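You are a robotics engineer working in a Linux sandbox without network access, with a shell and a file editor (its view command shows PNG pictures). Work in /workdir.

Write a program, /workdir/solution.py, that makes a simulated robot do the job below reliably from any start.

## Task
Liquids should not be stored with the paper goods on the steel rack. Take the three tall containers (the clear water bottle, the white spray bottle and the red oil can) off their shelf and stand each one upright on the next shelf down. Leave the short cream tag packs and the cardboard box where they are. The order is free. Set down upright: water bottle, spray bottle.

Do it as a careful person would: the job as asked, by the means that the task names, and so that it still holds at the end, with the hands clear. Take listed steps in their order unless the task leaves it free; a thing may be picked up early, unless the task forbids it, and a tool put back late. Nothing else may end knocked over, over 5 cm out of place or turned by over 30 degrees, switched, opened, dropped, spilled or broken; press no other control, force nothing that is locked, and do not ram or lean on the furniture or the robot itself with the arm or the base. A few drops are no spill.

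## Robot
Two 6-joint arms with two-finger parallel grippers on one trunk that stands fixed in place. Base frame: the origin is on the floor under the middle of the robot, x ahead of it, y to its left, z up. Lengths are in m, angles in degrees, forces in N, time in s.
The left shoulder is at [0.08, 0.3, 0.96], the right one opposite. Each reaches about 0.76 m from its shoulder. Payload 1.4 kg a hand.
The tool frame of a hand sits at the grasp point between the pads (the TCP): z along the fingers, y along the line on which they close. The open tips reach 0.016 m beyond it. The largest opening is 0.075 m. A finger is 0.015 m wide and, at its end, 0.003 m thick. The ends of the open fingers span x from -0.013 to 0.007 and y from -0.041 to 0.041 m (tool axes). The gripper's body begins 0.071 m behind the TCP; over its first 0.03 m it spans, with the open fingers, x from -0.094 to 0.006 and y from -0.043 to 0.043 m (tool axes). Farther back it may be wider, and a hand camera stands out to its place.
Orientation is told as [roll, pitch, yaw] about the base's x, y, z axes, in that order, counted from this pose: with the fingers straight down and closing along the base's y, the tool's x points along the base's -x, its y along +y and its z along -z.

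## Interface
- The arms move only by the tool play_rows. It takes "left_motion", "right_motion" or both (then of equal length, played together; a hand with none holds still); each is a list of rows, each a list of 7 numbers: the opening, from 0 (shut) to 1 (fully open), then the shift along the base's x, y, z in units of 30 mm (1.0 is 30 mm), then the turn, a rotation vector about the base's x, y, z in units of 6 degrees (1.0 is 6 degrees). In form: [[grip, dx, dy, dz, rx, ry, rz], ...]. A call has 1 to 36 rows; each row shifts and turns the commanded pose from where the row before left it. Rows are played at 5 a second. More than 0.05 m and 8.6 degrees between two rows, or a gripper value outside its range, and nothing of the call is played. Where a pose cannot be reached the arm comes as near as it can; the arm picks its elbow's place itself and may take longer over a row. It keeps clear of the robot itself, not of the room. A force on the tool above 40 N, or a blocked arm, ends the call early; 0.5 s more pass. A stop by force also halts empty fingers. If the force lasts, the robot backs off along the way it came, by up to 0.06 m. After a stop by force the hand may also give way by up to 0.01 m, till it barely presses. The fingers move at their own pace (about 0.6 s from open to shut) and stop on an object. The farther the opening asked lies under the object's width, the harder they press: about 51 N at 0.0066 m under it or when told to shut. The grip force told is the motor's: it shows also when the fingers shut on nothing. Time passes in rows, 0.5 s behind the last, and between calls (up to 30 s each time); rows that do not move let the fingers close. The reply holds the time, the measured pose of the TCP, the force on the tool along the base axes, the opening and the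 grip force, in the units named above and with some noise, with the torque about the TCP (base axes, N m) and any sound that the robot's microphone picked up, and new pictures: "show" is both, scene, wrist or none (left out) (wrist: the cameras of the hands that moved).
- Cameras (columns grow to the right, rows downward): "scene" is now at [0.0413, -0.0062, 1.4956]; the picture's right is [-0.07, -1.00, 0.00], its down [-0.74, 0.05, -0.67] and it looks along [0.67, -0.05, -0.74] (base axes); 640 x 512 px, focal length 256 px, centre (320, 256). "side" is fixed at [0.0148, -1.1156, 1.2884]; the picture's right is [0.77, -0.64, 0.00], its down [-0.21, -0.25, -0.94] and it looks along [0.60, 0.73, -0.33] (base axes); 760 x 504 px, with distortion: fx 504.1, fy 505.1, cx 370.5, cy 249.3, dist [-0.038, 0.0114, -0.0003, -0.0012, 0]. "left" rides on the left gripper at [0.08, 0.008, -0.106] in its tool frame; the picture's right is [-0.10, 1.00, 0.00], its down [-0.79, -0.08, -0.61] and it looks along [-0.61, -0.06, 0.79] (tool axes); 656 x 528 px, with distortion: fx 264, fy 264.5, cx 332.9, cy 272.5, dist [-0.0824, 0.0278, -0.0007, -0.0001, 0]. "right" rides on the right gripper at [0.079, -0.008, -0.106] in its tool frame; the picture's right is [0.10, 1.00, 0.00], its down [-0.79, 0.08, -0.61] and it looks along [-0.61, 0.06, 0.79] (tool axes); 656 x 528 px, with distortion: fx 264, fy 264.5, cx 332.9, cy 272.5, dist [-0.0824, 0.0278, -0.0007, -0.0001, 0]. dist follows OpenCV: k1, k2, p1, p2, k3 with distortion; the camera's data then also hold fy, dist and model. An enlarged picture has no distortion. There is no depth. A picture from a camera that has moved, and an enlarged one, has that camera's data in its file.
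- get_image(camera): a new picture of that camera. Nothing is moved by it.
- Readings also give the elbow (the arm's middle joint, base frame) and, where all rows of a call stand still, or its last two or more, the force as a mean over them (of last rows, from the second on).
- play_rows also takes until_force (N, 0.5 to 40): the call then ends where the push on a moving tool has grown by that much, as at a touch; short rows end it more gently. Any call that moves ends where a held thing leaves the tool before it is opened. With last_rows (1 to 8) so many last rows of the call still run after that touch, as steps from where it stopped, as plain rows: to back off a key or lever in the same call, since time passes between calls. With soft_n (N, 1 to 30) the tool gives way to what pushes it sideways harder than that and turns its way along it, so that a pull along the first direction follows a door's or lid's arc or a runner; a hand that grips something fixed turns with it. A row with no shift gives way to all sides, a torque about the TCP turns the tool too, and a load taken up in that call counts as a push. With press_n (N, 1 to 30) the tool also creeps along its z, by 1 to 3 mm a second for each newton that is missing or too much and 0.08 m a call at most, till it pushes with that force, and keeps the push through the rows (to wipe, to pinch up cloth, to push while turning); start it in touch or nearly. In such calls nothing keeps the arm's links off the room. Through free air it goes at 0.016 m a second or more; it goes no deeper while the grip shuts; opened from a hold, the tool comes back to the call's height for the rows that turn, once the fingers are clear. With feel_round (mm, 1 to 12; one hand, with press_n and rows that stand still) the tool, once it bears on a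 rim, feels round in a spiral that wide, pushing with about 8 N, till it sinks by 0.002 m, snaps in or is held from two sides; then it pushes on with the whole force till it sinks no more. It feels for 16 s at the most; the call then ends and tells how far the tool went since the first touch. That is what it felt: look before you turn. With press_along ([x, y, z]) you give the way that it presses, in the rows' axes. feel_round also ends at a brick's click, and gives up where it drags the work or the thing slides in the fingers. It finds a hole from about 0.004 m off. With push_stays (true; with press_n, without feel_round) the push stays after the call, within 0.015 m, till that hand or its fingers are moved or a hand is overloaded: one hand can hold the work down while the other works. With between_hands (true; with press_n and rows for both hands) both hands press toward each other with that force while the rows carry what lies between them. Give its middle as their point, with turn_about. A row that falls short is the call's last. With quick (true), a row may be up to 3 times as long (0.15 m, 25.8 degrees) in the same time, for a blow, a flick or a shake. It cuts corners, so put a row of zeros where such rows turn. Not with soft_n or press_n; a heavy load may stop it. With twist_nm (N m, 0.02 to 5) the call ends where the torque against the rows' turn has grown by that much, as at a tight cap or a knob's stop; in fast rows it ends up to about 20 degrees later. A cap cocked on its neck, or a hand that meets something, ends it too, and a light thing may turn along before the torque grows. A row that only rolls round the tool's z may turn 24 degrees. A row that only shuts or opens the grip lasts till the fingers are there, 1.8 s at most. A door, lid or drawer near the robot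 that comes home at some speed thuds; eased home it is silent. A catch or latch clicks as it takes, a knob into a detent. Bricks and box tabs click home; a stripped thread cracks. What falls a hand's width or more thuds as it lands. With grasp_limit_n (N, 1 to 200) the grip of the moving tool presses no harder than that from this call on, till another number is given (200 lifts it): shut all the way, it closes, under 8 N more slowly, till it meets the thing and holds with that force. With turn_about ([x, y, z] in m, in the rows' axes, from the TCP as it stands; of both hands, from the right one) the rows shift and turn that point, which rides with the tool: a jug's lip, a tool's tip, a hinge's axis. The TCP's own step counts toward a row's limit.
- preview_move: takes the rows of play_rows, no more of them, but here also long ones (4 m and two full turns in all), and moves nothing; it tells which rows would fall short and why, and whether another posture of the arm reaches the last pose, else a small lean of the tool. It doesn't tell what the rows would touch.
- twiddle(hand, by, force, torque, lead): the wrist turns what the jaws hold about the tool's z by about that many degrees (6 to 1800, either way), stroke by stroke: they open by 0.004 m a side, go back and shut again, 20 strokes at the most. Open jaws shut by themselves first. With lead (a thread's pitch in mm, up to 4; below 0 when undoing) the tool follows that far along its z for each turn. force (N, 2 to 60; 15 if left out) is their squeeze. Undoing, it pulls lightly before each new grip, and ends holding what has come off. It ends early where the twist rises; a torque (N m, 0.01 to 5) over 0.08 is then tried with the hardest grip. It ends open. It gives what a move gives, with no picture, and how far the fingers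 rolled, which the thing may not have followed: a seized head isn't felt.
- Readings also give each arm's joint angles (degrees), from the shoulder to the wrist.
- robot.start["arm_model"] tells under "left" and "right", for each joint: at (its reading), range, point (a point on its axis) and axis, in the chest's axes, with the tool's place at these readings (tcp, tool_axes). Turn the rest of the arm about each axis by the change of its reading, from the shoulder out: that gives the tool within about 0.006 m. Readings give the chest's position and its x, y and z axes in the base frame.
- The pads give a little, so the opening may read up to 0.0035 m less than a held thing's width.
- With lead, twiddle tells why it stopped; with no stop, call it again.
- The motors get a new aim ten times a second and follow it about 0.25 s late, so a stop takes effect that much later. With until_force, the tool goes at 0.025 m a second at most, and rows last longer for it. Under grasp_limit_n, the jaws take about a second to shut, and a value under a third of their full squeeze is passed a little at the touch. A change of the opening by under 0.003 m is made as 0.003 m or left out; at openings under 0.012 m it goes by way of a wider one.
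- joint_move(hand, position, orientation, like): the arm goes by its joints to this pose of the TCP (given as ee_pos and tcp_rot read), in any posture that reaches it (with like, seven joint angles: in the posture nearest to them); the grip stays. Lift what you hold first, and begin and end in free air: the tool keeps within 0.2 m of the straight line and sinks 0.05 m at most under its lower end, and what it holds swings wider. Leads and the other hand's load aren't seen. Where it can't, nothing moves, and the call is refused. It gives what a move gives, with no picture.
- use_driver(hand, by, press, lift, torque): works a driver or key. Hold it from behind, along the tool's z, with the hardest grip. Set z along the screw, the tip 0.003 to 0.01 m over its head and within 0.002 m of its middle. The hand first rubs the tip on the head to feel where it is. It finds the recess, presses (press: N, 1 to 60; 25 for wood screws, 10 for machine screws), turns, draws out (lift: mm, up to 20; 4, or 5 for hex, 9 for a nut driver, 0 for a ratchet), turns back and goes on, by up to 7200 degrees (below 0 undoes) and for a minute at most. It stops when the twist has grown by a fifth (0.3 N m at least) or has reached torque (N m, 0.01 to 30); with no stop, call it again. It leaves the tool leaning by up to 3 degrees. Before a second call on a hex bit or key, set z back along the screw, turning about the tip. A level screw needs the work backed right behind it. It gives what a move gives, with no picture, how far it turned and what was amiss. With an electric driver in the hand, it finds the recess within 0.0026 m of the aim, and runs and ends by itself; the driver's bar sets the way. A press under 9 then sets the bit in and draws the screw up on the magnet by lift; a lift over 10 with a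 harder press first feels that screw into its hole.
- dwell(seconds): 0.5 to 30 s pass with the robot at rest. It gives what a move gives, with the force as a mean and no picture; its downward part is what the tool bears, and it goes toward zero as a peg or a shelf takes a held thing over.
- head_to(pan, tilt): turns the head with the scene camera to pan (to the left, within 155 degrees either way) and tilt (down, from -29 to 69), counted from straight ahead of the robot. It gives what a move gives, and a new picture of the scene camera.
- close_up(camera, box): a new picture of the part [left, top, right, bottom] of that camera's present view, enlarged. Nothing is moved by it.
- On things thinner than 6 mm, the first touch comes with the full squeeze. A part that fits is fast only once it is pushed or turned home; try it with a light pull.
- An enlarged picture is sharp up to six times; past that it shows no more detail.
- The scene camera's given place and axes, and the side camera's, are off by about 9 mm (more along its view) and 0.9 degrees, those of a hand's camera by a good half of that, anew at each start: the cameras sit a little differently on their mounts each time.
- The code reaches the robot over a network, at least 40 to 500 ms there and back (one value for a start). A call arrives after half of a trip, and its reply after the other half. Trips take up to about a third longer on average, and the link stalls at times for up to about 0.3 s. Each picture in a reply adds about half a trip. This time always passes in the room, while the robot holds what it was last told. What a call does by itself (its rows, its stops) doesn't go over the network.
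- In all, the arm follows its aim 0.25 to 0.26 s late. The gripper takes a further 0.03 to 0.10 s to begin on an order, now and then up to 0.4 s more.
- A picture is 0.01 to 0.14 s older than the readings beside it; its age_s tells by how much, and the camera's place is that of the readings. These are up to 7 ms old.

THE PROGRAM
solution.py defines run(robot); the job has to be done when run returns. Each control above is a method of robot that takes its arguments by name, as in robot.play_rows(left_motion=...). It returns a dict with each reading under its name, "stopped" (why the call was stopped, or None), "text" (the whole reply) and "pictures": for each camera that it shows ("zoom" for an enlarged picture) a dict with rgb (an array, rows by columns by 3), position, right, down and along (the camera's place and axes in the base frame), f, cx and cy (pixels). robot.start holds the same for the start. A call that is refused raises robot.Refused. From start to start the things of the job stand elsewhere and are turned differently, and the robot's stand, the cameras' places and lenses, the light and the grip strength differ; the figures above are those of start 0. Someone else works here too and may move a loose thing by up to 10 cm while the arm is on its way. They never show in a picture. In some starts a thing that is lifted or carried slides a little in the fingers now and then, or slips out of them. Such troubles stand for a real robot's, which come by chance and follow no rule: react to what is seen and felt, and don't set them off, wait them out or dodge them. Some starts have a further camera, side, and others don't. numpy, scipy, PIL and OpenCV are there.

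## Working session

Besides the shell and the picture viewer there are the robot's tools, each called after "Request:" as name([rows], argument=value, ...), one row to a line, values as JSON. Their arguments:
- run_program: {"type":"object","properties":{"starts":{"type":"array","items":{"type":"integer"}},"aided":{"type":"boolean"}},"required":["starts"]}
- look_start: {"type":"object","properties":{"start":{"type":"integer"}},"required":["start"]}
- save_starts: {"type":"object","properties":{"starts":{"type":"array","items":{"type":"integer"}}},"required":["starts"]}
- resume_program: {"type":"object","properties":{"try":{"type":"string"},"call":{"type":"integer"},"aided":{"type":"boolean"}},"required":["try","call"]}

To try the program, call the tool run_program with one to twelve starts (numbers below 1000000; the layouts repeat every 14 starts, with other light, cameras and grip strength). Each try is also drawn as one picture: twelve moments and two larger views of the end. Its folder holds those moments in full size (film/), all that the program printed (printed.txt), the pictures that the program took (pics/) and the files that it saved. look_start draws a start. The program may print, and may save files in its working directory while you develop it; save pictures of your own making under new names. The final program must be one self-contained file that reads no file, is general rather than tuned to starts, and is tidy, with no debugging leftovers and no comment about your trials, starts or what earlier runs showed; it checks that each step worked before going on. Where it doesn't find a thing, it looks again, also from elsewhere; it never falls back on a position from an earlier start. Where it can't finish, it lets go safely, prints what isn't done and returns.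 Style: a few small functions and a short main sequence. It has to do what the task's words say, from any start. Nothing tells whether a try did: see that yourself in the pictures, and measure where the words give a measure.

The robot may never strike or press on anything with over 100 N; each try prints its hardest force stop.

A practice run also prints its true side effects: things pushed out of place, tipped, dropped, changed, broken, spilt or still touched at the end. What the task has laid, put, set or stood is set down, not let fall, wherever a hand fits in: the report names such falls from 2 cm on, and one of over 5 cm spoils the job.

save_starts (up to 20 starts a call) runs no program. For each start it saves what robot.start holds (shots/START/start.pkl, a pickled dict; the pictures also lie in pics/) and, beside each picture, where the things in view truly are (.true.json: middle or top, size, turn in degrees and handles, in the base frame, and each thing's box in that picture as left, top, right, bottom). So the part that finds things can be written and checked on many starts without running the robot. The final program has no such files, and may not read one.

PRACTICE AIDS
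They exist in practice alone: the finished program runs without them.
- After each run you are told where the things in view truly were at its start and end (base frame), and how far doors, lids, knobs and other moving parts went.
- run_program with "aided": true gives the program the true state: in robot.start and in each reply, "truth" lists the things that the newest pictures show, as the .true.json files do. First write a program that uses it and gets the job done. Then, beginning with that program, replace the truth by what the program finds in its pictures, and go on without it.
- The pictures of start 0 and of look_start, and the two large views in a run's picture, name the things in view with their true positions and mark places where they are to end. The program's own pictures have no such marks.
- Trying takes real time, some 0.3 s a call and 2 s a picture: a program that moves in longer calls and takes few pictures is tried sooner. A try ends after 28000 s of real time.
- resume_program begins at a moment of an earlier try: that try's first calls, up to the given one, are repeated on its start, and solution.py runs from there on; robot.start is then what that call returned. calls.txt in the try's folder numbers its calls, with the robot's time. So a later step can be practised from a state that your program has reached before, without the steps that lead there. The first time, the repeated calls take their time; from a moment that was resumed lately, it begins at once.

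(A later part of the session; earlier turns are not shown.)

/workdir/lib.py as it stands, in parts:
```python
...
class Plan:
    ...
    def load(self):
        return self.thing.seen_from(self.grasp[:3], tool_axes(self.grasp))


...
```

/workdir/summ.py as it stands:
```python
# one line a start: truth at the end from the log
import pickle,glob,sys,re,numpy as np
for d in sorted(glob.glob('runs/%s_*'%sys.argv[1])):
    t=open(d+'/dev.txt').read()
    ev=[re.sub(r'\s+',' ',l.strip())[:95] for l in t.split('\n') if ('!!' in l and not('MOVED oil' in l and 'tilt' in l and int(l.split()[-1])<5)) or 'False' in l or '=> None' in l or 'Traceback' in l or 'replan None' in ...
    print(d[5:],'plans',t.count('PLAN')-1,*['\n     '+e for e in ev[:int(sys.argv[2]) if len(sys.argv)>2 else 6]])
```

Request:
run_program(starts=[200,201,202,203,204,205,206,207,208,209,210,211], aided=false)

```text
start 200: the program ran to its end; ended at 430 s after 200 calls; force stops 0; side effects: none; picture: runs/040_start200/film.png
truly, at the start (base frame, m): water bottle middle [0.572, 0.178, 1.054], turned 129.0 degrees; fourth rack shelf top [0.715, -0.15, 0.524], turned -90.0 degrees; spray bottle middle [0.635, 0.018, 1.083], turned 88.0 degrees; oil can middle [0.584, -0.12, 1.041], turned -2.0 degrees; small tag pack middle [0.617, 0.265, 0.966], turned -3.0 degrees; small tag pack middle [0.617, 0.35, 0.966], turned -4.0 degrees; extra large tag pack middle [0.617, -0.245, 0.966], turned 3.0 degrees; lid middle [0.572, 0.178, 1.158], turned 129.0 degrees
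truly, at the end (base frame, m): water bottle middle [0.617, 0.263, 0.63], turned 160.0 degrees; fourth rack shelf top [0.715, -0.15, 0.524], turned -90.0 degrees; spray bottle middle [0.633, -0.06, 0.659], turned 48.0 degrees; oil can middle [0.619, -0.199, 0.617], turned -46.0 degrees; small tag pack middle [0.617, 0.35, 0.966], turned -4.0 degrees; small tag pack middle [0.617, 0.265, 0.966], turned -3.0 degrees; extra large tag pack middle [0.617, -0.245, 0.966], turned 3.0 degrees; lid middle [0.617, 0.263, 0.734], turned 160.0 degrees; packing carton middle [0.677, -0.532, 1.008], turned -90.0 degrees; masking tape middle [0.576, 0.342, 1.384], turned -76.0 degrees
truly, parts that move: spray bottle trigger turns from 0 (shut) to 20 (open) degrees: -0 at the start, -0 to -0 on the way, -0 at the end
water bottle: stands on the lower shelf
spray bottle: stands on the lower shelf
oil can: stands on the lower shelf

start 201: the program ran to its end; ended at 260 s after 122 calls; force stops 0; side effects: none; picture: runs/040_start201/film.png
truly, at the start (base frame, m): water bottle middle [0.669, 0.084, 1.054], turned 123.0 degrees; fourth rack shelf top [0.715, -0.15, 0.524], turned -90.0 degrees; spray bottle middle [0.602, -0.02, 1.083], turned 164.0 degrees; oil can middle [0.584, -0.129, 1.041], turned -179.0 degrees; small tag pack middle [0.58, 0.308, 0.966], turned -4.0 degrees; extra large tag pack middle [0.58, -0.287, 0.966], turned 3.0 degrees; small tag pack middle [0.58, 0.223, 0.966], turned -3.0 degrees
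truly, at the end (base frame, m): water bottle middle [0.585, 0.292, 0.63], turned 155.0 degrees; fourth rack shelf top [0.715, -0.15, 0.524], turned -90.0 degrees; spray bottle middle [0.621, 0.066, 0.659], turned 175.0 degrees; oil can middle [0.623, -0.218, 0.617], turned 150.0 degrees; extra large tag pack middle [0.58, -0.287, 0.966], turned 3.0 degrees; small tag pack middle [0.58, 0.308, 0.966], turned -4.0 degrees; small tag pack middle [0.58, 0.223, 0.966], turned -3.0 degrees; lid middle [0.585, 0.292, 0.734], turned 155.0 degrees; packing carton middle [0.677, -0.532, 1.008], turned -90.0 degrees; masking tape middle [0.576, 0.342, 1.384], turned -76.0 degrees
truly, parts that move: spray bottle trigger turns from 0 (shut) to 20 (open) degrees: -0 at the start, -0 to -0 on the way, -0 at the end; cardboard box left flap turns from -90 (shut) to 60 (open) degrees: 7 at the start, 7 to 7 on the way, 7 at the end; cardboard box front flap turns from -90 (shut) to 60 (open) degrees: 6 at the start, 6 to 6 on the way, 6 at the end
water bottle: stands on the lower shelf
spray bottle: stands on the lower shelf
oil can: stands on the lower shelf

start 202: the program ran to its end; ended at 297 s after 125 calls; force stops 0; side effects: none; picture: runs/040_start202/film.png
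truly, at the start (base frame, m): water bottle middle [0.694, 0.177, 1.054], turned 109.0 degrees; fourth rack shelf top [0.715, -0.15, 0.524], turned -90.0 degrees; spray bottle middle [0.567, 0.109, 1.083], turned 148.0 degrees; oil can middle [0.605, -0.053, 1.041], turned -17.0 degrees; small tag pack middle [0.58, 0.345, 0.966], turned -3.0 degrees; small tag pack middle [0.58, 0.43, 0.966], turned -4.0 degrees; extra large tag pack middle [0.58, -0.165, 0.966], turned 3.0 degrees
truly, at the end (base frame, m): water bottle middle [0.598, 0.323, 0.63], turned 136.0 degrees; fourth rack shelf top [0.715, -0.15, 0.524], turned -90.0 degrees; spray bottle middle [0.6, 0.113, 0.659], turned 157.0 degrees; oil can middle [0.671, -0.095, 0.617], turned -21.0 degrees; small tag pack middle [0.58, 0.345, 0.966], turned -3.0 degrees; small tag pack middle [0.58, 0.43, 0.966], turned -4.0 degrees; extra large tag pack middle [0.58, -0.165, 0.966], turned 3.0 degrees; lid middle [0.598, 0.323, 0.734], turned 136.0 degrees; packing carton middle [0.677, -0.532, 1.008], turned -90.0 degrees; masking tape middle [0.576, 0.342, 1.384], turned -76.0 degrees
truly, parts that move: spray bottle trigger turns from 0 (shut) to 20 (open) degrees: -0 at the start, -0 to -0 on the way, -0 at the end
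water bottle: stands on the lower shelf
spray bottle: stands on the lower shelf
oil can: stands on the lower shelf

start 203: the program ran to its end; ended at 371 s after 150 calls; force stops 0; side effects: none; picture: runs/040_start203/film.png
truly, at the start (base frame, m): water bottle middle [0.527, 0.14, 1.054], turned -137.0 degrees; fourth rack shelf top [0.715, -0.15, 0.524], turned -90.0 degrees; spray bottle middle [0.642, 0.13, 1.083], turned 173.0 degrees; oil can middle [0.593, -0.049, 1.041], turned 3.0 degrees; small tag pack middle [0.58, 0.329, 0.966], turned -3.0 degrees; small tag pack middle [0.58, 0.414, 0.966], turned -4.0 degrees; extra large tag pack middle [0.58, -0.181, 0.966], turned 3.0 degrees; lid middle [0.527, 0.14, 1.158], turned -137.0 degrees
truly, at the end (base frame, m): water bottle middle [0.624, 0.295, 0.63], turned -116.0 degrees; fourth rack shelf top [0.715, -0.15, 0.524], turned -90.0 degrees; spray bottle middle [0.636, -0.026, 0.659], turned 173.0 degrees; oil can middle [0.646, -0.183, 0.617], turned -61.0 degrees; small tag pack middle [0.58, 0.329, 0.966], turned -3.0 degrees; small tag pack middle [0.58, 0.414, 0.966], turned -4.0 degrees; extra large tag pack middle [0.58, -0.181, 0.966], turned 3.0 degrees; packing carton middle [0.677, -0.532, 1.008], turned -90.0 degrees; lid middle [0.624, 0.295, 0.734], turned -116.0 degrees
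truly, parts that move: spray bottle trigger turns from 0 (shut) to 20 (open) degrees: -0 at the start, -0 to -0 on the way, -0 at the end
water bottle: stands on the lower shelf
spray bottle: stands on the lower shelf
oil can: stands on the lower shelf

start 204: the program ran to its end; ended at 262 s after 126 calls; force stops 0; side effects: none; picture: runs/040_start204/film.png
truly, at the start (base frame, m): water bottle middle [0.563, 0.094, 1.054], turned -144.0 degrees; fourth rack shelf top [0.715, -0.2, 0.524], turned -90.0 degrees; spray bottle middle [0.677, -0.036, 1.083], turned -64.0 degrees; oil can middle [0.579, -0.179, 1.041], turned 7.0 degrees; extra large tag pack middle [0.58, -0.328, 0.966], turned 3.0 degrees; small tag pack middle [0.58, 0.267, 0.966], turned -4.0 degrees; small tag pack middle [0.58, 0.182, 0.966], turned -3.0 degrees; lid middle [0.563, 0.094, 1.158], turned -144.0 degrees
truly, at the end (base frame, m): water bottle middle [0.625, 0.301, 0.63], turned -99.0 degrees; fourth rack shelf top [0.715, -0.2, 0.524], turned -90.0 degrees; spray bottle middle [0.615, 0.104, 0.659], turned -91.0 degrees; oil can middle [0.588, -0.144, 0.617], turned 60.0 degrees; extra large tag pack middle [0.58, -0.328, 0.966], turned 3.0 degrees; small tag pack middle [0.58, 0.267, 0.966], turned -4.0 degrees; small tag pack middle [0.58, 0.182, 0.966], turned -3.0 degrees; lid middle [0.625, 0.301, 0.734], turned -99.0 degrees
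truly, parts that move: spray bottle trigger turns from 0 (shut) to 20 (open) degrees: -0 at the start, -0 to -0 on the way, -0 at the end
water bottle: stands on the lower shelf
spray bottle: stands on the lower shelf
oil can: NOT DONE, is not seen standing on the lower shelf

start 205: the program ran to its end; ended at 308 s after 158 calls; force stops 0; side effects: none; picture: runs/040_start205/film.png
truly, at the start (base frame, m): water bottle middle [0.544, 0.154, 1.054], turned -172.0 degrees; fourth rack shelf top [0.715, -0.2, 0.524], turned -90.0 degrees; spray bottle middle [0.647, 0.029, 1.083], turned 33.0 degrees; oil can middle [0.631, -0.161, 1.041], turned -178.0 degrees; small tag pack middle [0.58, 0.341, 0.966], turned -4.0 degrees; extra large tag pack middle [0.58, -0.254, 0.966], turned 3.0 degrees; small tag pack middle [0.58, 0.256, 0.966], turned -3.0 degrees; lid middle [0.544, 0.154, 1.158], turned -172.0 degrees
truly, at the end (base frame, m): water bottle middle [0.615, 0.277, 0.63], turned -126.0 degrees; fourth rack shelf top [0.715, -0.2, 0.524], turned -90.0 degrees; spray bottle middle [0.624, 0.051, 0.659], turned -3.0 degrees; oil can middle [0.623, -0.227, 0.617], turned 152.0 degrees; small tag pack middle [0.58, 0.341, 0.966], turned -4.0 degrees; small tag pack middle [0.58, 0.256, 0.966], turned -3.0 degrees; extra large tag pack middle [0.58, -0.254, 0.966], turned 3.0 degrees; lid middle [0.615, 0.277, 0.734], turned -126.0 degrees
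truly, parts that move: spray bottle trigger turns from 0 (shut) to 20 (open) degrees: -0 at the start, -0 to -0 on the way, -0 at the end; cardboard box left flap turns from -90 (shut) to 60 (open) degrees: 7 at the start, 7 to 7 on the way, 7 at the end
water bottle: stands on the lower shelf
spray bottle: stands on the lower shelf
oil can: stands on the lower shelf

start 206: the program ran to its end; ended at 334 s after 161 calls; force stops 0; side effects: none; picture: runs/040_start206/film.png
truly, at the start (base frame, m): water bottle middle [0.686, 0.326, 1.054], turned 38.0 degrees; fourth rack shelf top [0.715, -0.1, 0.524], turned -90.0 degrees; spray bottle middle [0.622, 0.148, 1.083], turned 3.0 degrees; oil can middle [0.576, 0.021, 1.041], turned 171.0 degrees; small tag pack middle [0.58, 0.391, 0.966], turned -3.0 degrees; small tag pack middle [0.58, 0.476, 0.966], turned -4.0 degrees; extra large tag pack middle [0.58, -0.119, 0.966], turned 3.0 degrees; spray bottle trigger middle [0.585, 0.146, 1.173], turned to -0.0 degrees (shut 0.0, open 20.0); packing carton middle [0.677, -0.482, 1.008], turned -90.0 degrees; hand brush middle [0.59, -0.4, 0.563], turned -90.0 degrees
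truly, at the end (base frame, m): water bottle middle [0.621, 0.266, 0.63], turned 57.0 degrees; fourth rack shelf top [0.715, -0.1, 0.524], turned -90.0 degrees; spray bottle middle [0.695, 0.13, 0.659], turned 29.0 degrees; oil can middle [0.616, -0.144, 0.617], turned 139.0 degrees; small tag pack middle [0.58, 0.391, 0.966], turned -3.0 degrees; small tag pack middle [0.58, 0.476, 0.966], turned -4.0 degrees; extra large tag pack middle [0.58, -0.119, 0.966], turned 3.0 degrees; packing carton middle [0.677, -0.482, 1.008], turned -90.0 degrees; lid middle [0.621, 0.266, 0.734], turned 57.0 degrees
truly, parts that move: spray bottle trigger turns from 0 (shut) to 20 (open) degrees: -0 at the start, -0 to -0 on the way, -0 at the end; cardboard box left flap turns from -90 (shut) to 60 (open) degrees: 7 at the start, 7 to 7 on the way, 7 at the end
water bottle: stands on the lower shelf
spray bottle: stands on the lower shelf
oil can: stands on the lower shelf

start 207: the program ran to its end; ended at 299 s after 139 calls; force stops 0; side effects: none; picture: runs/040_start207/film.png
truly, at the start (base frame, m): water bottle middle [0.707, 0.054, 1.054], turned -80.0 degrees; fourth rack shelf top [0.715, -0.2, 0.524], turned -90.0 degrees; spray bottle middle [0.64, -0.118, 1.083], turned -16.0 degrees; oil can middle [0.625, -0.253, 1.041], turned 13.0 degrees; small tag pack middle [0.58, 0.228, 0.966], turned -4.0 degrees; extra large tag pack middle [0.58, -0.367, 0.966], turned 3.0 degrees; small tag pack middle [0.58, 0.143, 0.966], turned -3.0 degrees
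truly, at the end (base frame, m): water bottle middle [0.656, 0.234, 0.63], turned -43.0 degrees; fourth rack shelf top [0.715, -0.2, 0.524], turned -90.0 degrees; spray bottle middle [0.666, -0.016, 0.659], turned -59.0 degrees; oil can middle [0.641, -0.187, 0.617], turned -17.0 degrees; extra large tag pack middle [0.58, -0.367, 0.966], turned 3.0 degrees; small tag pack middle [0.58, 0.228, 0.966], turned -4.0 degrees; small tag pack middle [0.58, 0.143, 0.966], turned -3.0 degrees; packing carton middle [0.677, -0.582, 1.008], turned -90.0 degrees; masking tape middle [0.576, 0.292, 1.384], turned -76.0 degrees
truly, parts that move: spray bottle trigger turns from 0 (shut) to 20 (open) degrees: -0 at the start, -0 to -0 on the way, -0 at the end
water bottle: stands on the lower shelf
spray bottle: stands on the lower shelf
oil can: stands on the lower shelf

start 208: the program ran to its end; ended at 320 s after 160 calls; force stops 0; side effects: none; picture: runs/040_start208/film.png
truly, at the start (base frame, m): water bottle middle [0.548, 0.212, 1.054], turned 163.0 degrees; fourth rack shelf top [0.715, -0.1, 0.524], turned -90.0 degrees; spray bottle middle [0.577, 0.041, 1.083], turned 10.0 degrees; oil can middle [0.603, -0.083, 1.041], turned -158.0 degrees; small tag pack middle [0.624, 0.315, 0.966], turned -3.0 degrees; small tag pack middle [0.624, 0.4, 0.966], turned -4.0 degrees; extra large tag pack middle [0.624, -0.195, 0.966], turned 3.0 degrees; lid middle [0.548, 0.212, 1.158], turned 163.0 degrees; packing carton middle [0.677, -0.482, 1.008], turned -90.0 degrees; hand brush middle [0.59, -0.4, 0.563], turned -90.0 degrees
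truly, at the end (base frame, m): water bottle middle [0.618, 0.272, 0.63], turned 136.0 degrees; fourth rack shelf top [0.715, -0.1, 0.524], turned -90.0 degrees; spray bottle middle [0.602, 0.037, 0.659], turned 1.0 degrees; oil can middle [0.623, -0.15, 0.617], turned 151.0 degrees; small tag pack middle [0.624, 0.315, 0.966], turned -3.0 degrees; small tag pack middle [0.624, 0.4, 0.966], turned -4.0 degrees; extra large tag pack middle [0.624, -0.195, 0.966], turned 3.0 degrees; packing carton middle [0.677, -0.482, 1.008], turned -90.0 degrees; lid middle [0.618, 0.272, 0.734], turned 136.0 degrees
truly, parts that move: spray bottle trigger turns from 0 (shut) to 20 (open) degrees: -0 at the start, -0 to -0 on the way, -0 at the end; cardboard box left flap turns from -90 (shut) to 60 (open) degrees: 7 at the start, 7 to 7 on the way, 7 at the end; cardboard box front flap turns from -90 (shut) to 60 (open) degrees: 6 at the start, 6 to 6 on the way, 6 at the end
water bottle: stands on the lower shelf
spray bottle: stands on the lower shelf
oil can: stands on the lower shelf

start 209: the program ran to its end; ended at 351 s after 148 calls; force stops 0; side effects: none; picture: runs/040_start209/film.png
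truly, at the start (base frame, m): water bottle middle [0.694, 0.124, 1.054], turned 90.0 degrees; fourth rack shelf top [0.715, -0.15, 0.524], turned -90.0 degrees; spray bottle middle [0.595, 0.061, 1.083], turned 77.0 degrees; oil can middle [0.712, -0.122, 1.041], turned -154.0 degrees; small tag pack middle [0.63, 0.265, 0.966], turned -3.0 degrees; small tag pack middle [0.63, 0.35, 0.966], turned -4.0 degrees; extra large tag pack middle [0.63, -0.245, 0.966], turned 3.0 degrees
truly, at the end (base frame, m): water bottle middle [0.653, 0.298, 0.63], turned 127.0 degrees; fourth rack shelf top [0.715, -0.15, 0.524], turned -90.0 degrees; spray bottle middle [0.597, 0.003, 0.659], turned 51.0 degrees; oil can middle [0.632, -0.2, 0.617], turned -156.0 degrees; small tag pack middle [0.63, 0.35, 0.966], turned -4.0 degrees; small tag pack middle [0.63, 0.265, 0.966], turned -3.0 degrees; extra large tag pack middle [0.63, -0.245, 0.966], turned 3.0 degrees; packing carton middle [0.677, -0.532, 1.008], turned -90.0 degrees; lid middle [0.653, 0.298, 0.734], turned 127.0 degrees; masking tape middle [0.576, 0.342, 1.384], turned -76.0 degrees
truly, parts that move: spray bottle trigger turns from 0 (shut) to 20 (open) degrees: -0 at the start, -0 to -0 on the way, -0 at the end; cardboard box left flap turns from -90 (shut) to 60 (open) degrees: 7 at the start, 7 to 7 on the way, 7 at the end; cardboard box front flap turns from -90 (shut) to 60 (open) degrees: 6 at the start, 6 to 6 on the way, 6 at the end
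water bottle: stands on the lower shelf
spray bottle: stands on the lower shelf
oil can: stands on the lower shelf

start 210: the program ran to its end; ended at 326 s after 159 calls; force stops 0; side effects: none; picture: runs/040_start210/film.png
truly, at the start (base frame, m): water bottle middle [0.72, 0.18, 1.054], turned 107.0 degrees; fourth rack shelf top [0.715, -0.15, 0.524], turned -90.0 degrees; spray bottle middle [0.652, 0.025, 1.083], turned 9.0 degrees; oil can middle [0.626, -0.12, 1.041], turned 0.0 degrees; small tag pack middle [0.626, 0.265, 0.966], turned -3.0 degrees; small tag pack middle [0.626, 0.35, 0.966], turned -4.0 degrees; extra large tag pack middle [0.626, -0.245, 0.966], turned 3.0 degrees
truly, at the end (base frame, m): water bottle middle [0.592, 0.352, 0.63], turned 145.0 degrees; fourth rack shelf top [0.715, -0.15, 0.524], turned -90.0 degrees; spray bottle middle [0.615, 0.16, 0.659], turned 30.0 degrees; oil can middle [0.674, -0.109, 0.617], turned -29.0 degrees; small tag pack middle [0.626, 0.35, 0.966], turned -4.0 degrees; extra large tag pack middle [0.626, -0.245, 0.966], turned 3.0 degrees; small tag pack middle [0.626, 0.265, 0.966], turned -3.0 degrees; lid middle [0.592, 0.352, 0.734], turned 145.0 degrees; packing carton middle [0.677, -0.532, 1.008], turned -90.0 degrees; spray bottle trigger middle [0.584, 0.142, 0.749], turned to -0.0 degrees (shut 0.0, open 20.0); masking tape middle [0.576, 0.342, 1.384], turned -76.0 degrees
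truly, parts that move: spray bottle trigger turns from 0 (shut) to 20 (open) degrees: -0 at the start, -0 to -0 on the way, -0 at the end
water bottle: stands on the lower shelf
spray bottle: stands on the lower shelf
oil can: stands on the lower shelf

start 211: the program ran to its end; ended at 251 s after 122 calls; force stops 0; side effects: none; picture: runs/040_start211/film.png
truly, at the start (base frame, m): water bottle middle [0.567, 0.147, 1.054], turned 124.0 degrees; fourth rack shelf top [0.715, -0.15, 0.524], turned -90.0 degrees; spray bottle middle [0.709, 0.107, 1.083], turned 29.0 degrees; oil can middle [0.592, -0.082, 1.041], turned -77.0 degrees; small tag pack middle [0.697, 0.265, 0.966], turned -3.0 degrees; extra large tag pack middle [0.697, -0.245, 0.966], turned 3.0 degrees; small tag pack middle [0.697, 0.35, 0.966], turned -4.0 degrees; lid middle [0.567, 0.147, 1.158], turned 124.0 degrees
truly, at the end (base frame, m): water bottle middle [0.628, 0.29, 0.63], turned 141.0 degrees; fourth rack shelf top [0.715, -0.15, 0.524], turned -90.0 degrees; spray bottle middle [0.649, 0.029, 0.659], turned 26.0 degrees; oil can middle [0.628, -0.164, 0.617], turned -84.0 degrees; small tag pack middle [0.697, 0.35, 0.966], turned -4.0 degrees; small tag pack middle [0.697, 0.265, 0.966], turned -3.0 degrees; extra large tag pack middle [0.697, -0.245, 0.966], turned 3.0 degrees; lid middle [0.628, 0.29, 0.734], turned 141.0 degrees; packing carton middle [0.677, -0.532, 1.008], turned -90.0 degrees
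truly, parts that move: spray bottle trigger turns from 0 (shut) to 20 (open) degrees: -0 at the start, -0 to -0 on the way, -0 at the end
water bottle: stands on the lower shelf
spray bottle: stands on the lower shelf
oil can: stands on the lower shelf
```

```bash
cd /workdir && python3 summ.py 040 10; cat runs/040_start204/dev.txt | tail -30
```

```text
040_start200 plans 5 
     !! 30 stopped in row 5 (left hand): the arm was blocked (forearm on something out 
     => None 
     !! 100 stopped in row 10 (right hand): the held thing left the tool; the commanded 
     !! 105 far as the arm can: row 3 (row 3: the arm is stretched; short by 0.007 m and 3.0 degrees 
     !! 108 far as the arm can: row 3 (row 3: the arm is stretched; short by 0.011 m and 0.0 degrees 
     => None
040_start201 plans 3
040_start202 plans 3
040_start203 plans 4 
     !! 24 stopped in row 11 (left hand): the held thing left the tool; the commanded 
     => None
040_start204 plans 3
040_start205 plans 4 
     => None
040_start206 plans 4 
     !! 61 stopped in row 6 (right hand): the held thing left the tool; the commanded 
     => None
040_start207 plans 4 
     close_in False [-110 -3 6 0 0 0] bias [ 0 0 0 0 0 0] 
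     => None
040_start208 plans 4 
     => None
040_start209 plans 4 
     !! 61 stopped in row 10 (right hand): the held thing left the tool; the commanded 
     => None
040_start210 plans 4 
     => None
040_start211 plans 3
  replan 1.2 [ 0.562 -0.188 60.     1.938]
   63 deliver  sc 0.83 d [ -0   1   4   0  -5  -3] lean 7 err [  5   0   1   0   0   1] w8.8 
   63 carry    sc 0.82 d [ -0   0   0   0  -0  -0] lean 7 err [  5   0   1   0   0   1] w8.8 
   66 stand_up sc 0.81 d [  3  -1  -1  -0   1   0] lean 2 err [  4  -1   9   0  -1   0] w8.8 
   73 let_go   sc 0.80 d [  5  -1  -1   0   1  -0] lean 1 err [  0   0   0   0  -1   0] w75.0 
   76 let_go   sc 0.79 d [ -0  -3   0  -0   0   0] lean 1 err [  1   2  -3  -0   0   1] w75.0 
   79 let_go   sc 0.75 d [  4  -1  -1  -0   1   1] lean 0 err [  0   0  -0   0  -0  -0] w75.0 
  => [ 0.61  -0.117  0.524]
  zoom spray bottle 0.72 [ 0.683 -0.045] -69 
PLAN spray bottle right (0, 0.188) [ 0.683 -0.045  1.136 41.094 -6.     0.   ] cost 4.6 end [ 0.677  0.035 15.     0.   ] 9.4s
  still 87 spray bottle in view 1.00 sc 0.72 [ -0   0   0]
   87 realign  sc 0.84 d [ -5   4   1   0   1   6] lean 1 err [ -2  -3   2  -1   1  -0] w54.0 
   90 realign  sc 0.73 d [  1   5  -2   0  -0   1] lean 0 err [ -0   1   5   1  -1  -1] w54.0 
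   93 realign  sc 0.73 d [  1   6  -1  -0  -1   1] lean 1 err [  0   1   2   0  -0   0] w54.0 
   96 realign  sc 0.72 d [ -1  -0   0  -0  -1  -1] lean 1 err [  1  -1  -1  -0   0   0] w54.0 
  close_in True [  1   0  -1  -0   0   0] bias [ -1   8  -5   6   2  -1]
  replan 2.0 [ 0.618  0.095 15.     0.143]
  101 deliver  sc 0.59 d [  0  -0   0   0  -1  -2] lean 2 err [  6   2 -11  -1   1   2] w30.5 
  101 deliver  sc 0.59 d [  0  -1  10   0  -1  -2] lean 2 err [  6   2 -11  -1   1   2] w30.5 
  101 carry    sc 0.59 d [  0  -0   0  -0  -0   0] lean 2 err [  6   2 -11  -1   1   2] w30.5 
  101 carry    sc 0.60 d [ -0  -0  10   0  -0   0] lean 3 err [  6   2 -11  -1   1   2] w30.5 
  104 stand_up sc 0.85 d [ -1   0  -0  -0  -2  -1] lean 3 err [  7   5   9   0  -1   1] w30.5 
  111 let_go   sc 0.87 d [  8  -1  -0  -0   2   2] lean 0 err [  4   2   0   0  -0   0] w54.5 
  114 let_go   sc 0.86 d [ -2  -4   2   0   1   0] lean 0 err [ -4  -3 -17  -0   2  -0] w54.5 
  117 let_go   sc 0.85 d [  1  -6   2  -0   1   4] lean 1 err [  3   1   6   0  -1   0] w54.5 
  => [0.613 0.087 0.524]
  zoom oil can      0.45 [ 0.464 -0.792] -30 
  look 127 0.5 water bottle 0.66 [0.637 0.296] 1 
  look 127 0.5 spray bottle 0.59 [0.627 0.092] -93 
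PLAN None 5.7s
```

View /workdir/runs/040_start204/film.png

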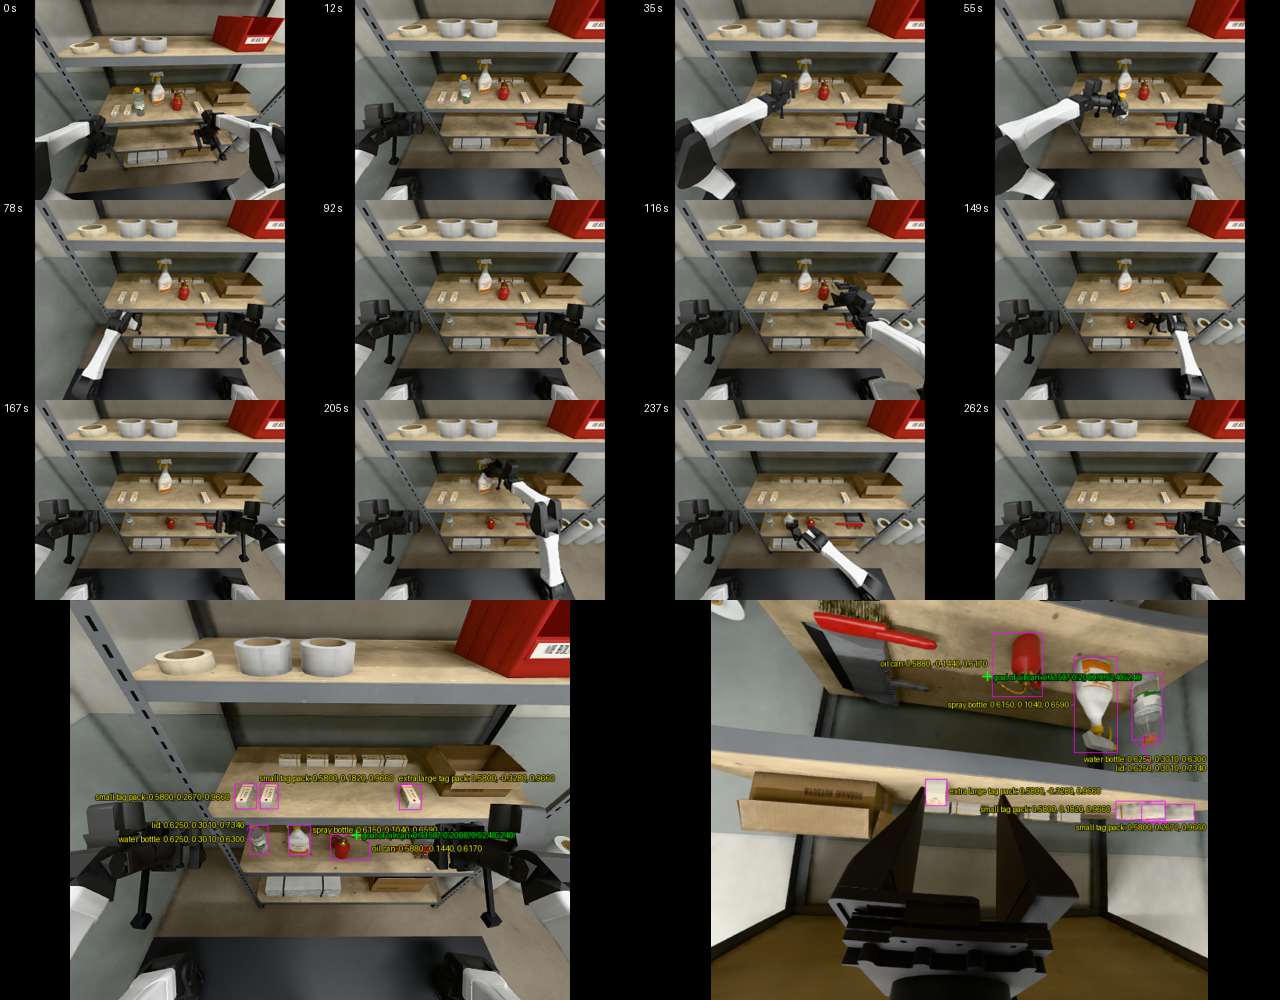

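```bash
cd /workdir && cat runs/040_start200/dev.txt | cut -c1-170
```

```text
rack 0.68 [ 0.49  -0.126  0.007]
  zoom spray bottle 0.76 [0.63  0.021] 89 
  zoom water bottle 0.72 [0.573 0.18 ] -1 
  zoom oil can      0.73 [ 0.611 -0.122] -3 
PLAN water bottle left (0, 0.102) [ 0.573  0.18   1.05  -0.843 18.     0.   ] cost 0.9 end [ 0.618  0.3   45.    18.   ] 9.2s
  still 13 spray bottle in view 1.00 sc 0.73 [  0   0   0]
  still 14 water bottle in view 0.57 sc 0.73 [  1  -0   0]
  still 15 oil can      in view 1.00 sc 0.72 [  0   0  -0]
   15 realign  sc 0.79 d [ -0  -8  10  -0   2  -0] lean 2 err [ -2   3  -3   0   0  -0] w75.1 
   18 realign  sc 0.77 d [  2   5  -2  -0  -0  -2] lean 0 err [ -1  -1   2   0  -0   0] w75.1 
   21 realign  sc 0.79 d [ -0   1  -1   0  -0   1] lean 0 err [  0  -0   1  -0  -0  -0] w75.1 
  close_in True [  1  -2   2  -0  -0  -0] bias [  1   0   9  -2   1  -0]
  replan 1.2 [ 0.59   0.269 45.    17.822]
   26 deliver  sc 0.44 d [  9  -4  -1   2   5  -0] lean 5 err [  7  -0   4   0  -1   1] w28.1 
   26 deliver  sc 0.55 d [ -4   1 -66  -1  -9   1] lean 10 err [  7  -0   4   0  -1   1] w28.1 
   26 carry    sc 0.65 d [ -1  -1   0  -0  -0   2] lean 10 err [  7  -0   4   0  -1   1] w28.1 
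   29 stand_up sc 0.69 d [  1   0   0   1   2  -3] lean 7 err [  3  -2  43  -1  -7  -1] w28.1 
   !! 30 stopped in row 5 (left hand): the arm was blocked (forearm on something out
   36 let_go   sc 0.59 d [ -2  11 -28  -1   2  -2] lean 3 err [  1   1   1   0  -0   0] w75.1 
   39 let_go   sc 0.73 d [-10  -3  -2   1   0   2] lean 3 err [  9  -1  -0  -0  -1  -0] w75.1 
   42 let_go   sc 0.79 d [  0  -2   3   0   0   1] lean 3 err [ -1  -0   1  -0  -0  -0] w75.1 
  => None
  zoom spray bottle 0.76 [0.63  0.021] 89 
  zoom oil can      0.73 [ 0.611 -0.122] -3 
  zoom water bottle 0.69 [0.527 0.195] 0 
PLAN spray bottle left (0, 0.188) [  0.63    0.021   1.136 -20.908  -6.      0.   ] cost 1.9 end [ 0.648 -0.03   0.    -6.   ] 8.5s
  still 52 spray bottle in view 0.84 sc 0.72 [  1  -1  -0]
  still 53 oil can      in view 1.00 sc 0.72 [  0  -0  -0]
  still 54 water bottle in view 0.09 sc 0.72 [  1   1  -0]
   54 realign  sc 0.85 d [  0   3  -0   1  -0  -4] lean 1 err [ -6  -1  -4  -0   1   0] w54.0 
   57 realign  sc 0.87 d [ -0  -1  -3   1  -0   0] lean 1 err [ -0   1   5   0  -1   0] w54.0 
   60 realign  sc 0.85 d [  1  -2  -1   0  -1  -0] lean 1 err [  1  -0   1  -0  -0  -0] w54.0 
  close_in True [  0   2   3  -0  -0  -0] bias [  4   5   4  -4   1   1]
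  replan 2.2 [  0.619  -0.059 -60.     -6.117]
   65 deliver  sc 0.79 d [ -0  -0   0   0  -0   1] lean 2 err [  8  -1 -12   0   1  -2] w30.3 
   65 carry    sc 0.79 d [ -0  -0  -0  -0   0   0] lean 2 err [  8  -1 -12   0   1  -2] w30.3 
   68 stand_up sc 0.84 d [  3   1  -1   0   2   4] lean 2 err [  7  -1   7  -0  -0   0] w29.6 
   75 let_go   sc 0.81 d [ -7  -1  -0   1  -2  -6] lean 1 err [  2  -1  -1  -0   0  -0] w53.6 
   78 let_go   sc 0.81 d [ -4   3   1  -0   0   1] lean 1 err [ -4   0 -14   0   1  -0] w53.6 
   81 let_go   sc 0.74 d [  2   3   3  -0   1  -2] lean 1 err [  1  -1   3   0  -1   0] w53.6 
  => [ 0.63  -0.05   0.524]
  zoom oil can      0.73 [ 0.611 -0.122] -3 
  zoom water bottle 0.68 [0.527 0.195] 0 
PLAN water bottle right (0, 0.102) [ 0.527  0.195  1.05  29.064 14.     0.   ] cost 3.1 end [ 0.588  0.12  30.    14.   ] 7.2s
  still 90 oil can      in view 1.00 sc 0.74 [  0  -0  -0]
  still 91 water bottle in view 0.30 sc 0.78 [  1   0  -0]
   91 realign  sc 0.64 d [ -4   4  12   1   2   1] lean 2 err [  0  -5  -1  -1   0   0] w75.1 
   94 realign  sc 0.65 d [  3  -5  -1   1  -0  -3] lean 1 err [ -3   5   5   1  -1   0] w75.1 
   97 realign  sc 0.76 d [ -1  -3  -2  -0  -0   3] lean 0 err [  0   1   2   0  -0  -0] w75.1 
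  close_in True [ -0   3   3   0  -0  -0] bias [  0  -3  12  -1   1   1]
  replan 2.9 [ 0.588  0.123 30.    13.729]
   !! 100 stopped in row 10 (right hand): the held thing left the tool; the commanded
  102 deliver  sc 0.24 d [ 10   0 -17  -3   4  -0] lean 4 err [  0   0   0   0   0   0] w30.7 
  102 deliver  sc 0.58 d [ 28   4 -82  -3   9  -1] lean 2 err [  0   0   0   0   0   0] w30.7 
  102 carry    sc 0.58 d [ -0  -0   0   0  -0  -1] lean 2 err [  0   0   0   0   0   0] w30.7 
  102 carry    sc 0.61 d [ -2   0  10  -0  -1  -2] lean 1 err [  0   0   0   0   0   0] w30.7 
   !! 105  far as the arm can: row 3 (row 3: the arm is stretched; short by 0.007 m and 3.0 degrees)
  107 stand_up sc 0.58 d [  0   0   0  -0  -0  -1] lean 1 err [-21 -11  43   5  -7   2] w30.7 
  107 stand_up sc 0.63 d [ -0   0   9  -0  -0   1] lean 1 err [-21 -11  43   5  -7   2] w30.7 
   !! 108  far as the arm can: row 3 (row 3: the arm is stretched; short by 0.011 m and 0.0 degrees)
  114 let_go   sc 0.65 d [ -4  -9 -28   1  -1   5] lean 1 err [ -4  -4  42   5 -13   4] w74.7 
  117 let_go   sc 0.73 d [  1   3   1   0   1   2] lean 2 err [  0  -1   4  -0  -0   0] w74.7 
  120 let_go   sc 0.83 d [ -6   3   1   0  -1  -0] lean 1 err [ -0   1   4   0  -1  -0] w74.7 
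  => None
  zoom oil can      0.73 [ 0.611 -0.122] -3 
  zoom water bottle 0.63 [0.515 0.184] 12 
PLAN oil can left (-0.078, 0.183) [ 0.533 -0.118  1.131 -2.693  2.    90.   ] cost 5.4 end [  0.579  -0.142 -60.      2.   ] 5.5s
  still 129 oil can      in view 0.84 sc 0.69 [ -0  -0  -0]
  still 130 water bottle in view 1.00 sc 0.65 [ -0  -0   0]
  130 realign  sc 0.77 d [ 17   3  -4  -1   2   3] lean 2 err [  2   3   3  -0  -0   0] w74.7 
  133 realign  sc 0.81 d [ -4   5  -1  -0  -0   1] lean 0 err [ -5  -1   2  -0  -0  -1] w74.7 
  136 realign  sc 0.81 d [ -5   1   1   0  -1  -0] lean 1 err [  1  -0   1   0  -0  -0] w74.7 
  close_in True [  6  -2   1   0  -0  -0] bias [ 12   4   4  -2   2  -0]
  replan 3.1 [  0.566  -0.16  -45.      1.743]
  141 deliver  sc 0.79 d [  8  -1   1  -0  -3  -1] lean 3 err [  5  -3 -15  -0   1  -1] w8.1 
  141 carry    sc 0.79 d [ -0  -0   0  -0  -0  -0] lean 3 err [  5  -3 -15  -0   1  -1] w8.1 
  144 stand_up sc 0.81 d [ -1  -0   1   0  -0   0] lean 4 err [  4  -7  10  -0  -1   1] w8.1 
  151 let_go   sc 0.82 d [ -1  -1   0   0  -0   0] lean 4 err [  2  -4   2  -0  -1   1] w75.1 
  154 let_go   sc 0.78 d [  9  -1  -1  -0   2  -0] lean 2 err [ -3   4 -20   0   3  -0] w75.1 
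  157 let_go   sc 0.74 d [  7  -2  -1   1   1  -1] lean 2 err [  1  -1   2   0   0  -0] w75.1 
  => [ 0.639 -0.235  0.524]
  zoom water bottle 0.64 [0.515 0.184] 0 
PLAN water bottle left (0, 0.116) [ 0.515  0.184  1.064  0.077 18.     0.   ] cost 1.6 end [ 0.618  0.27  30.    18.   ] 6.0s
  still 165 water bottle in view 0.60 sc 0.71 [  0  -0   0]
  165 realign  sc 0.76 d [ -9  -8  10  -0  -0   0] lean 0 err [ -2   3   1   0  -0  -0] w75.1 
  168 realign  sc 0.77 d [  0   3  -2  -0  -0  -2] lean 0 err [ -2  -0  -1   0   0   0] w75.1 
  171 realign  sc 0.76 d [ -0   0  -1   0  -0   5] lean 0 err [ -0  -2  -1   0  -0  -0] w75.1 
  close_in True [  0  -2   1   0  -0  -0] bias [  2  -0   9  -3   1  -0]
  replan 1.2 [ 0.62   0.269 30.    17.839]
  176 deliver  sc 0.68 d [  1  -2  -1   0  -3   1] lean 3 err [  3   3   7   0  -1   0] w58.1 
  176 carry    sc 0.68 d [ -0  -0   0   0  -0  -0] lean 3 err [  3   3   7   0  -1   0] w58.1 
  179 stand_up sc 0.77 d [  1   1  -1   0  -0   0] lean 2 err [  1  -0   4   0   0   0] w57.7 
  186 let_go   sc 0.74 d [ -3   2  -0  -1   2   5] lean 0 err [  0  -1   0  -0   0   0] w74.7 
  189 let_go   sc 0.80 d [ -3  -3   1  -0   0   1] lean 0 err [ -0   3  -5   0   1   1] w74.7 
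  192 let_go   sc 0.78 d [  0  -0  -0   0   2   2] lean 2 err [  1   0  -0   0  -0   0] w74.7 
  => [0.613 0.262 0.524]
  look 201 0.5 water bottle 0.67 [0.616 0.264] -4 
  look 201 0.5 spray bottle 0.73 [ 0.63  -0.058] 50 
  look 201 0.5 oil can      0.70 [ 0.64  -0.222] -47 
PLAN None 0.0s
```

```bash
cd /workdir && for s in 203 205 206 207 208 209 210; do echo == $s; grep -v "realign\|zoom\|let_go\|still" runs/040_start$s/dev.txt | grep -B9 "=> None" | cut -c1-150; done
```

```text
== 203
rack 0.71 [ 0.502 -0.144 -0.004]
PLAN water bottle left (0, 0.102) [ 0.533  0.14   1.05  -1.563 18.     0.   ] cost 1.1 end [ 0.594  0.27  45.    18.   ] 8.1s
  close_in True [ -0  -1   2  -0   0  -0] bias [ -9  -1  20   1  -0  -2]
  replan 1.1 [ 0.594  0.269 45.    18.122]
   !! 24 stopped in row 11 (left hand): the held thing left the tool; the commanded 
   26 deliver  sc 0.24 d [ -1  -2 -17  -0   6  -1] lean 2 err [  0   0   0   0   0   0] w0.0 
   26 deliver  sc 0.67 d [ 28  16 -85   2   7  -2] lean 1 err [  0   0   0   0   0   0] w0.0 
  => None
== 205
   63 carry    sc 0.75 d [  0   0  -0  -0   0  -0] lean 1 err [  8  -1  -4  -0   0   0] w37.9 
   66 stand_up sc 0.77 d [ -8  -2  -3   1  -3   1] lean 4 err [  8   2   8   1  -1  -0] w36.5 
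  => [ 0.604 -0.201  0.524]
PLAN spray bottle left (0, 0.188) [  0.651   0.038   1.136 -50.835  -6.      0.   ] cost 1.9 end [ 0.625  0.06  30.    -6.   ] 8.6s
  close_in True [  2   3   3   0  -0   0] bias [ -5  -1  -3  -6   2   1]
  replan 2.2 [ 0.653  0.063 30.    -6.202]
   98 deliver  sc 0.79 d [  5   3 -17   1  -1  -3] lean 2 err [ 10  -3 -16   1   1  -2] w32.3 
   98 carry    sc 0.80 d [  1  -0   1   0  -0  -2] lean 2 err [ 10  -3 -16   1   1  -2] w32.3 
  101 stand_up sc 0.76 d [ -1  -0  -0  -0   0   0] lean 2 err [ -1  -1   9   0  -0  -0] w32.3 
  => None
== 206
   29 stand_up sc 0.74 d [ -1   1   0  -0   0  -0] lean 2 err [  4  -1   0  -1   0   0] w58.0 
  => [0.625 0.257 0.524]
PLAN oil can right (0.003, 0.105) [ 0.552  0.03   1.053 -5.285 24.     0.   ] cost 1.1 end [ 0.592 -0.15   0.    24.   ] 7.3s
  close_in True [  0   1  -1   0   0   0] bias [ -1  -7   3   3   1   2]
  replan 1.1 [ 0.622 -0.12  15.    24.355]
   !! 61 stopped in row 6 (right hand): the held thing left the tool; the commanded 
   63 deliver  sc 0.67 d [  4   6 -55  -3   4   1] lean 1 err [  0   0   0   0   0   0] w8.6 
   63 carry    sc 0.69 d [ -1   0  -0   0   1   1] lean 1 err [  0   0   0   0   0   0] w8.6 
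   68 stand_up sc 0.71 d [  2  -0  -0   1   2   2] lean 3 err [ -1   4   6   1  -1   1] w8.6 
  => None
== 207
rack 0.68 [ 0.444 -0.202 -0.004]
PLAN oil can right (-0.078, 0.183) [  0.561  -0.266   1.131   1.242   2.    -90.   ] cost 2.9 end [  0.607  -0.195 -30.      8.   ] 8.7s
  close_in False [-110  -3   6   0   0   0] bias [  0   0   0   0   0   0]
  => None
== 208
  => [ 0.607 -0.146  0.524]
PLAN spray bottle right (-0.004, 0.188) [ 0.579  0.035  1.136  9.881 -6.     0.   ] cost 2.4 end [0.614 0.03  0.    0.   ] 9.0s
  close_in True [ -2   1   3   0  -0  -0] bias [ -1   3 -10   0   2  -2]
  replan 2.9 [  0.612  -0.003 -15.     -0.226]
   98 deliver  sc 0.59 d [ -1   1  -0   0   0  -0] lean 2 err [  5   3 -13  -0   1   2] w29.9 
   98 deliver  sc 0.60 d [-11  -1  -3   1   1   1] lean 3 err [  5   3 -13  -0   1   2] w29.9 
   98 carry    sc 0.61 d [ -1   0  -1  -0  -0  -0] lean 3 err [  5   3 -13  -0   1   2] w29.9 
  101 stand_up sc 0.76 d [ 11   2  12  -1  -0  -0] lean 2 err [  1   1  -7   0   1  -1] w29.9 
  104 stand_up sc 0.76 d [  1   0   0  -0   0  -0] lean 2 err [  1   1   5   0  -0   0] w29.9 
  => None
== 209
   26 carry    sc 0.79 d [ -0  -0   0  -0   0   0] lean 5 err [  1  -4 -13  -0   2  -3] w29.6 
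   29 stand_up sc 0.84 d [ -1   0  -0  -0   0   1] lean 2 err [  5  -6   9  -0   0  -1] w29.6 
  => [0.587 0.002 0.524]
PLAN oil can right (0.003, 0.105) [ 0.687 -0.14   1.053 14.461 20.     0.   ] cost 2.1 end [  0.588  -0.209 -30.     20.   ] 8.7s
  close_in True [  2   2   2  -0   0  -0] bias [  4   5  -3  -0   1  -3]
  replan 1.5 [ 0.59  -0.21  30.    20.104]
   !! 61 stopped in row 10 (right hand): the held thing left the tool; the commanded
   63 deliver  sc 0.12 d [  6   8 -21   0   4  -0] lean 4 err [  0   0   0   0   0   0] w0.0 
   63 deliver  sc 0.60 d [ 53 -23 -77   2   9 -12] lean 1 err [  0   0   0   0   0   0] w0.0 
  => None
== 210
   26 carry    sc 0.85 d [ -0  -0  -0   0  -0   0] lean 6 err [  7   2  -5  -0   1   2] w8.4 
   29 stand_up sc 0.79 d [ 14  -3  -6   1   4   1] lean 2 err [  7   4  11   1  -0   1] w7.1 
  => [ 0.699 -0.119  0.524]
PLAN water bottle left (0, 0.102) [ 0.724  0.186  1.05   1.966 18.     0.   ] cost 1.8 end [ 0.65  0.24 30.   18.  ] 9.3s
  close_in True [  1  -0   2  -0   0  -0] bias [ -6  -7  15   1   0  -3]
  replan 1.3 [ 0.62   0.3   45.    18.044]
   63 deliver  sc 0.63 d [  2  -0 -13  -0  -5  -0] lean 3 err [  5   1  -5   1   1   0] w57.8 
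   63 carry    sc 0.63 d [ -0  -0   0   0   0  -2] lean 3 err [  5   1  -5   1   1   0] w57.8 
   66 stand_up sc 0.78 d [  1  -0   0   0   2   1] lean 3 err [  4  -2   7  -0  -2  -1] w57.8 
  => None
```

```bash
cd /workdir && cat lg.py | head -30; python3 - <<'E'
import pickle,numpy as np
np.set_printoptions(precision=3,suppress=True,linewidth=200)
L=pickle.load(open('runs/040_start200/log.pkl','rb'))
F=pickle.load(open('runs/040_start200/fits.pkl','rb'))
for r in L[21:44]:
    print(r['n'],r['call'],r['clock'],r['left_ee_pos'],r['left_tcp_rot'],r['left_wrist_force'],r['left_width'],r['pics'],r.get('stopped'))
for f in F[:12]: print(f['n'],f['who'],f['foot'],f['pose'],'%.2f'%f['score'])
E
ls runs/040_start200/pics | head -40
```

```text
import pickle,sys,numpy as np
from lib import *
np.set_printoptions(linewidth=200,precision=3,suppress=True)
run,side,a,b=sys.argv[1],sys.argv[2],int(sys.argv[3]),int(sys.argv[4])
import glob
L=pickle.load(open(glob.glob('runs/%s_start%s'%tuple(run.split(':')))[0]+'/log.pkl','rb'))
for e in L[a:b+1]:
    p=tool_pose(np.array(e[side+'_ee_pos']),turn('xyz',e[side+'_tcp_rot'])*(-1,1,-1))
    rows=np.array(e.get('args',{}).get(side+'_motion',[[0]*7]))
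    ex=[l for l in e['text'].split('\n') if 'short' in l or 'reach' in l or 'limit' in l]
    print(e['n'],'%.1f'%e['clock'],p[:3],p[3:].round(1),'J',np.array(e[side+'_joint angles'])[[0,1,3,4,5,6]].round(0),'F',np.array(e[side+'_wrist_force']).round(0),'w%.1f'%(e[side+'_width']*1e3),len(rows),'sum',(rows[:,1:4].sum(0)*30).round(0),(e['stopped'] or '')[:60],[x[:200] for x in ex])
000_left.json
000_left.png
000_right.json
000_right.png
000_scene.json
000_scene.png
000_side.json
000_side.png
006_scene.json
006_scene.png
007_scene.json
007_scene.png
008_zoom.json
008_zoom.png
009_zoom.json
009_zoom.png
010_zoom.json
010_zoom.png
014_zoom.json
014_zoom.png
015_zoom.json
015_zoom.png
016_zoom.json
016_zoom.png
017_left.json
017_left.png
021_left.json
021_left.png
025_left.json
025_left.png
032_left.json
032_left.png
036_left.json
036_left.png
045_left.json
045_left.png
049_left.json
049_left.png
053_left.json
053_left.pngTraceback (most recent call last):
  File "<stdin>", line 6, in <module>
KeyError: 'clock'
```

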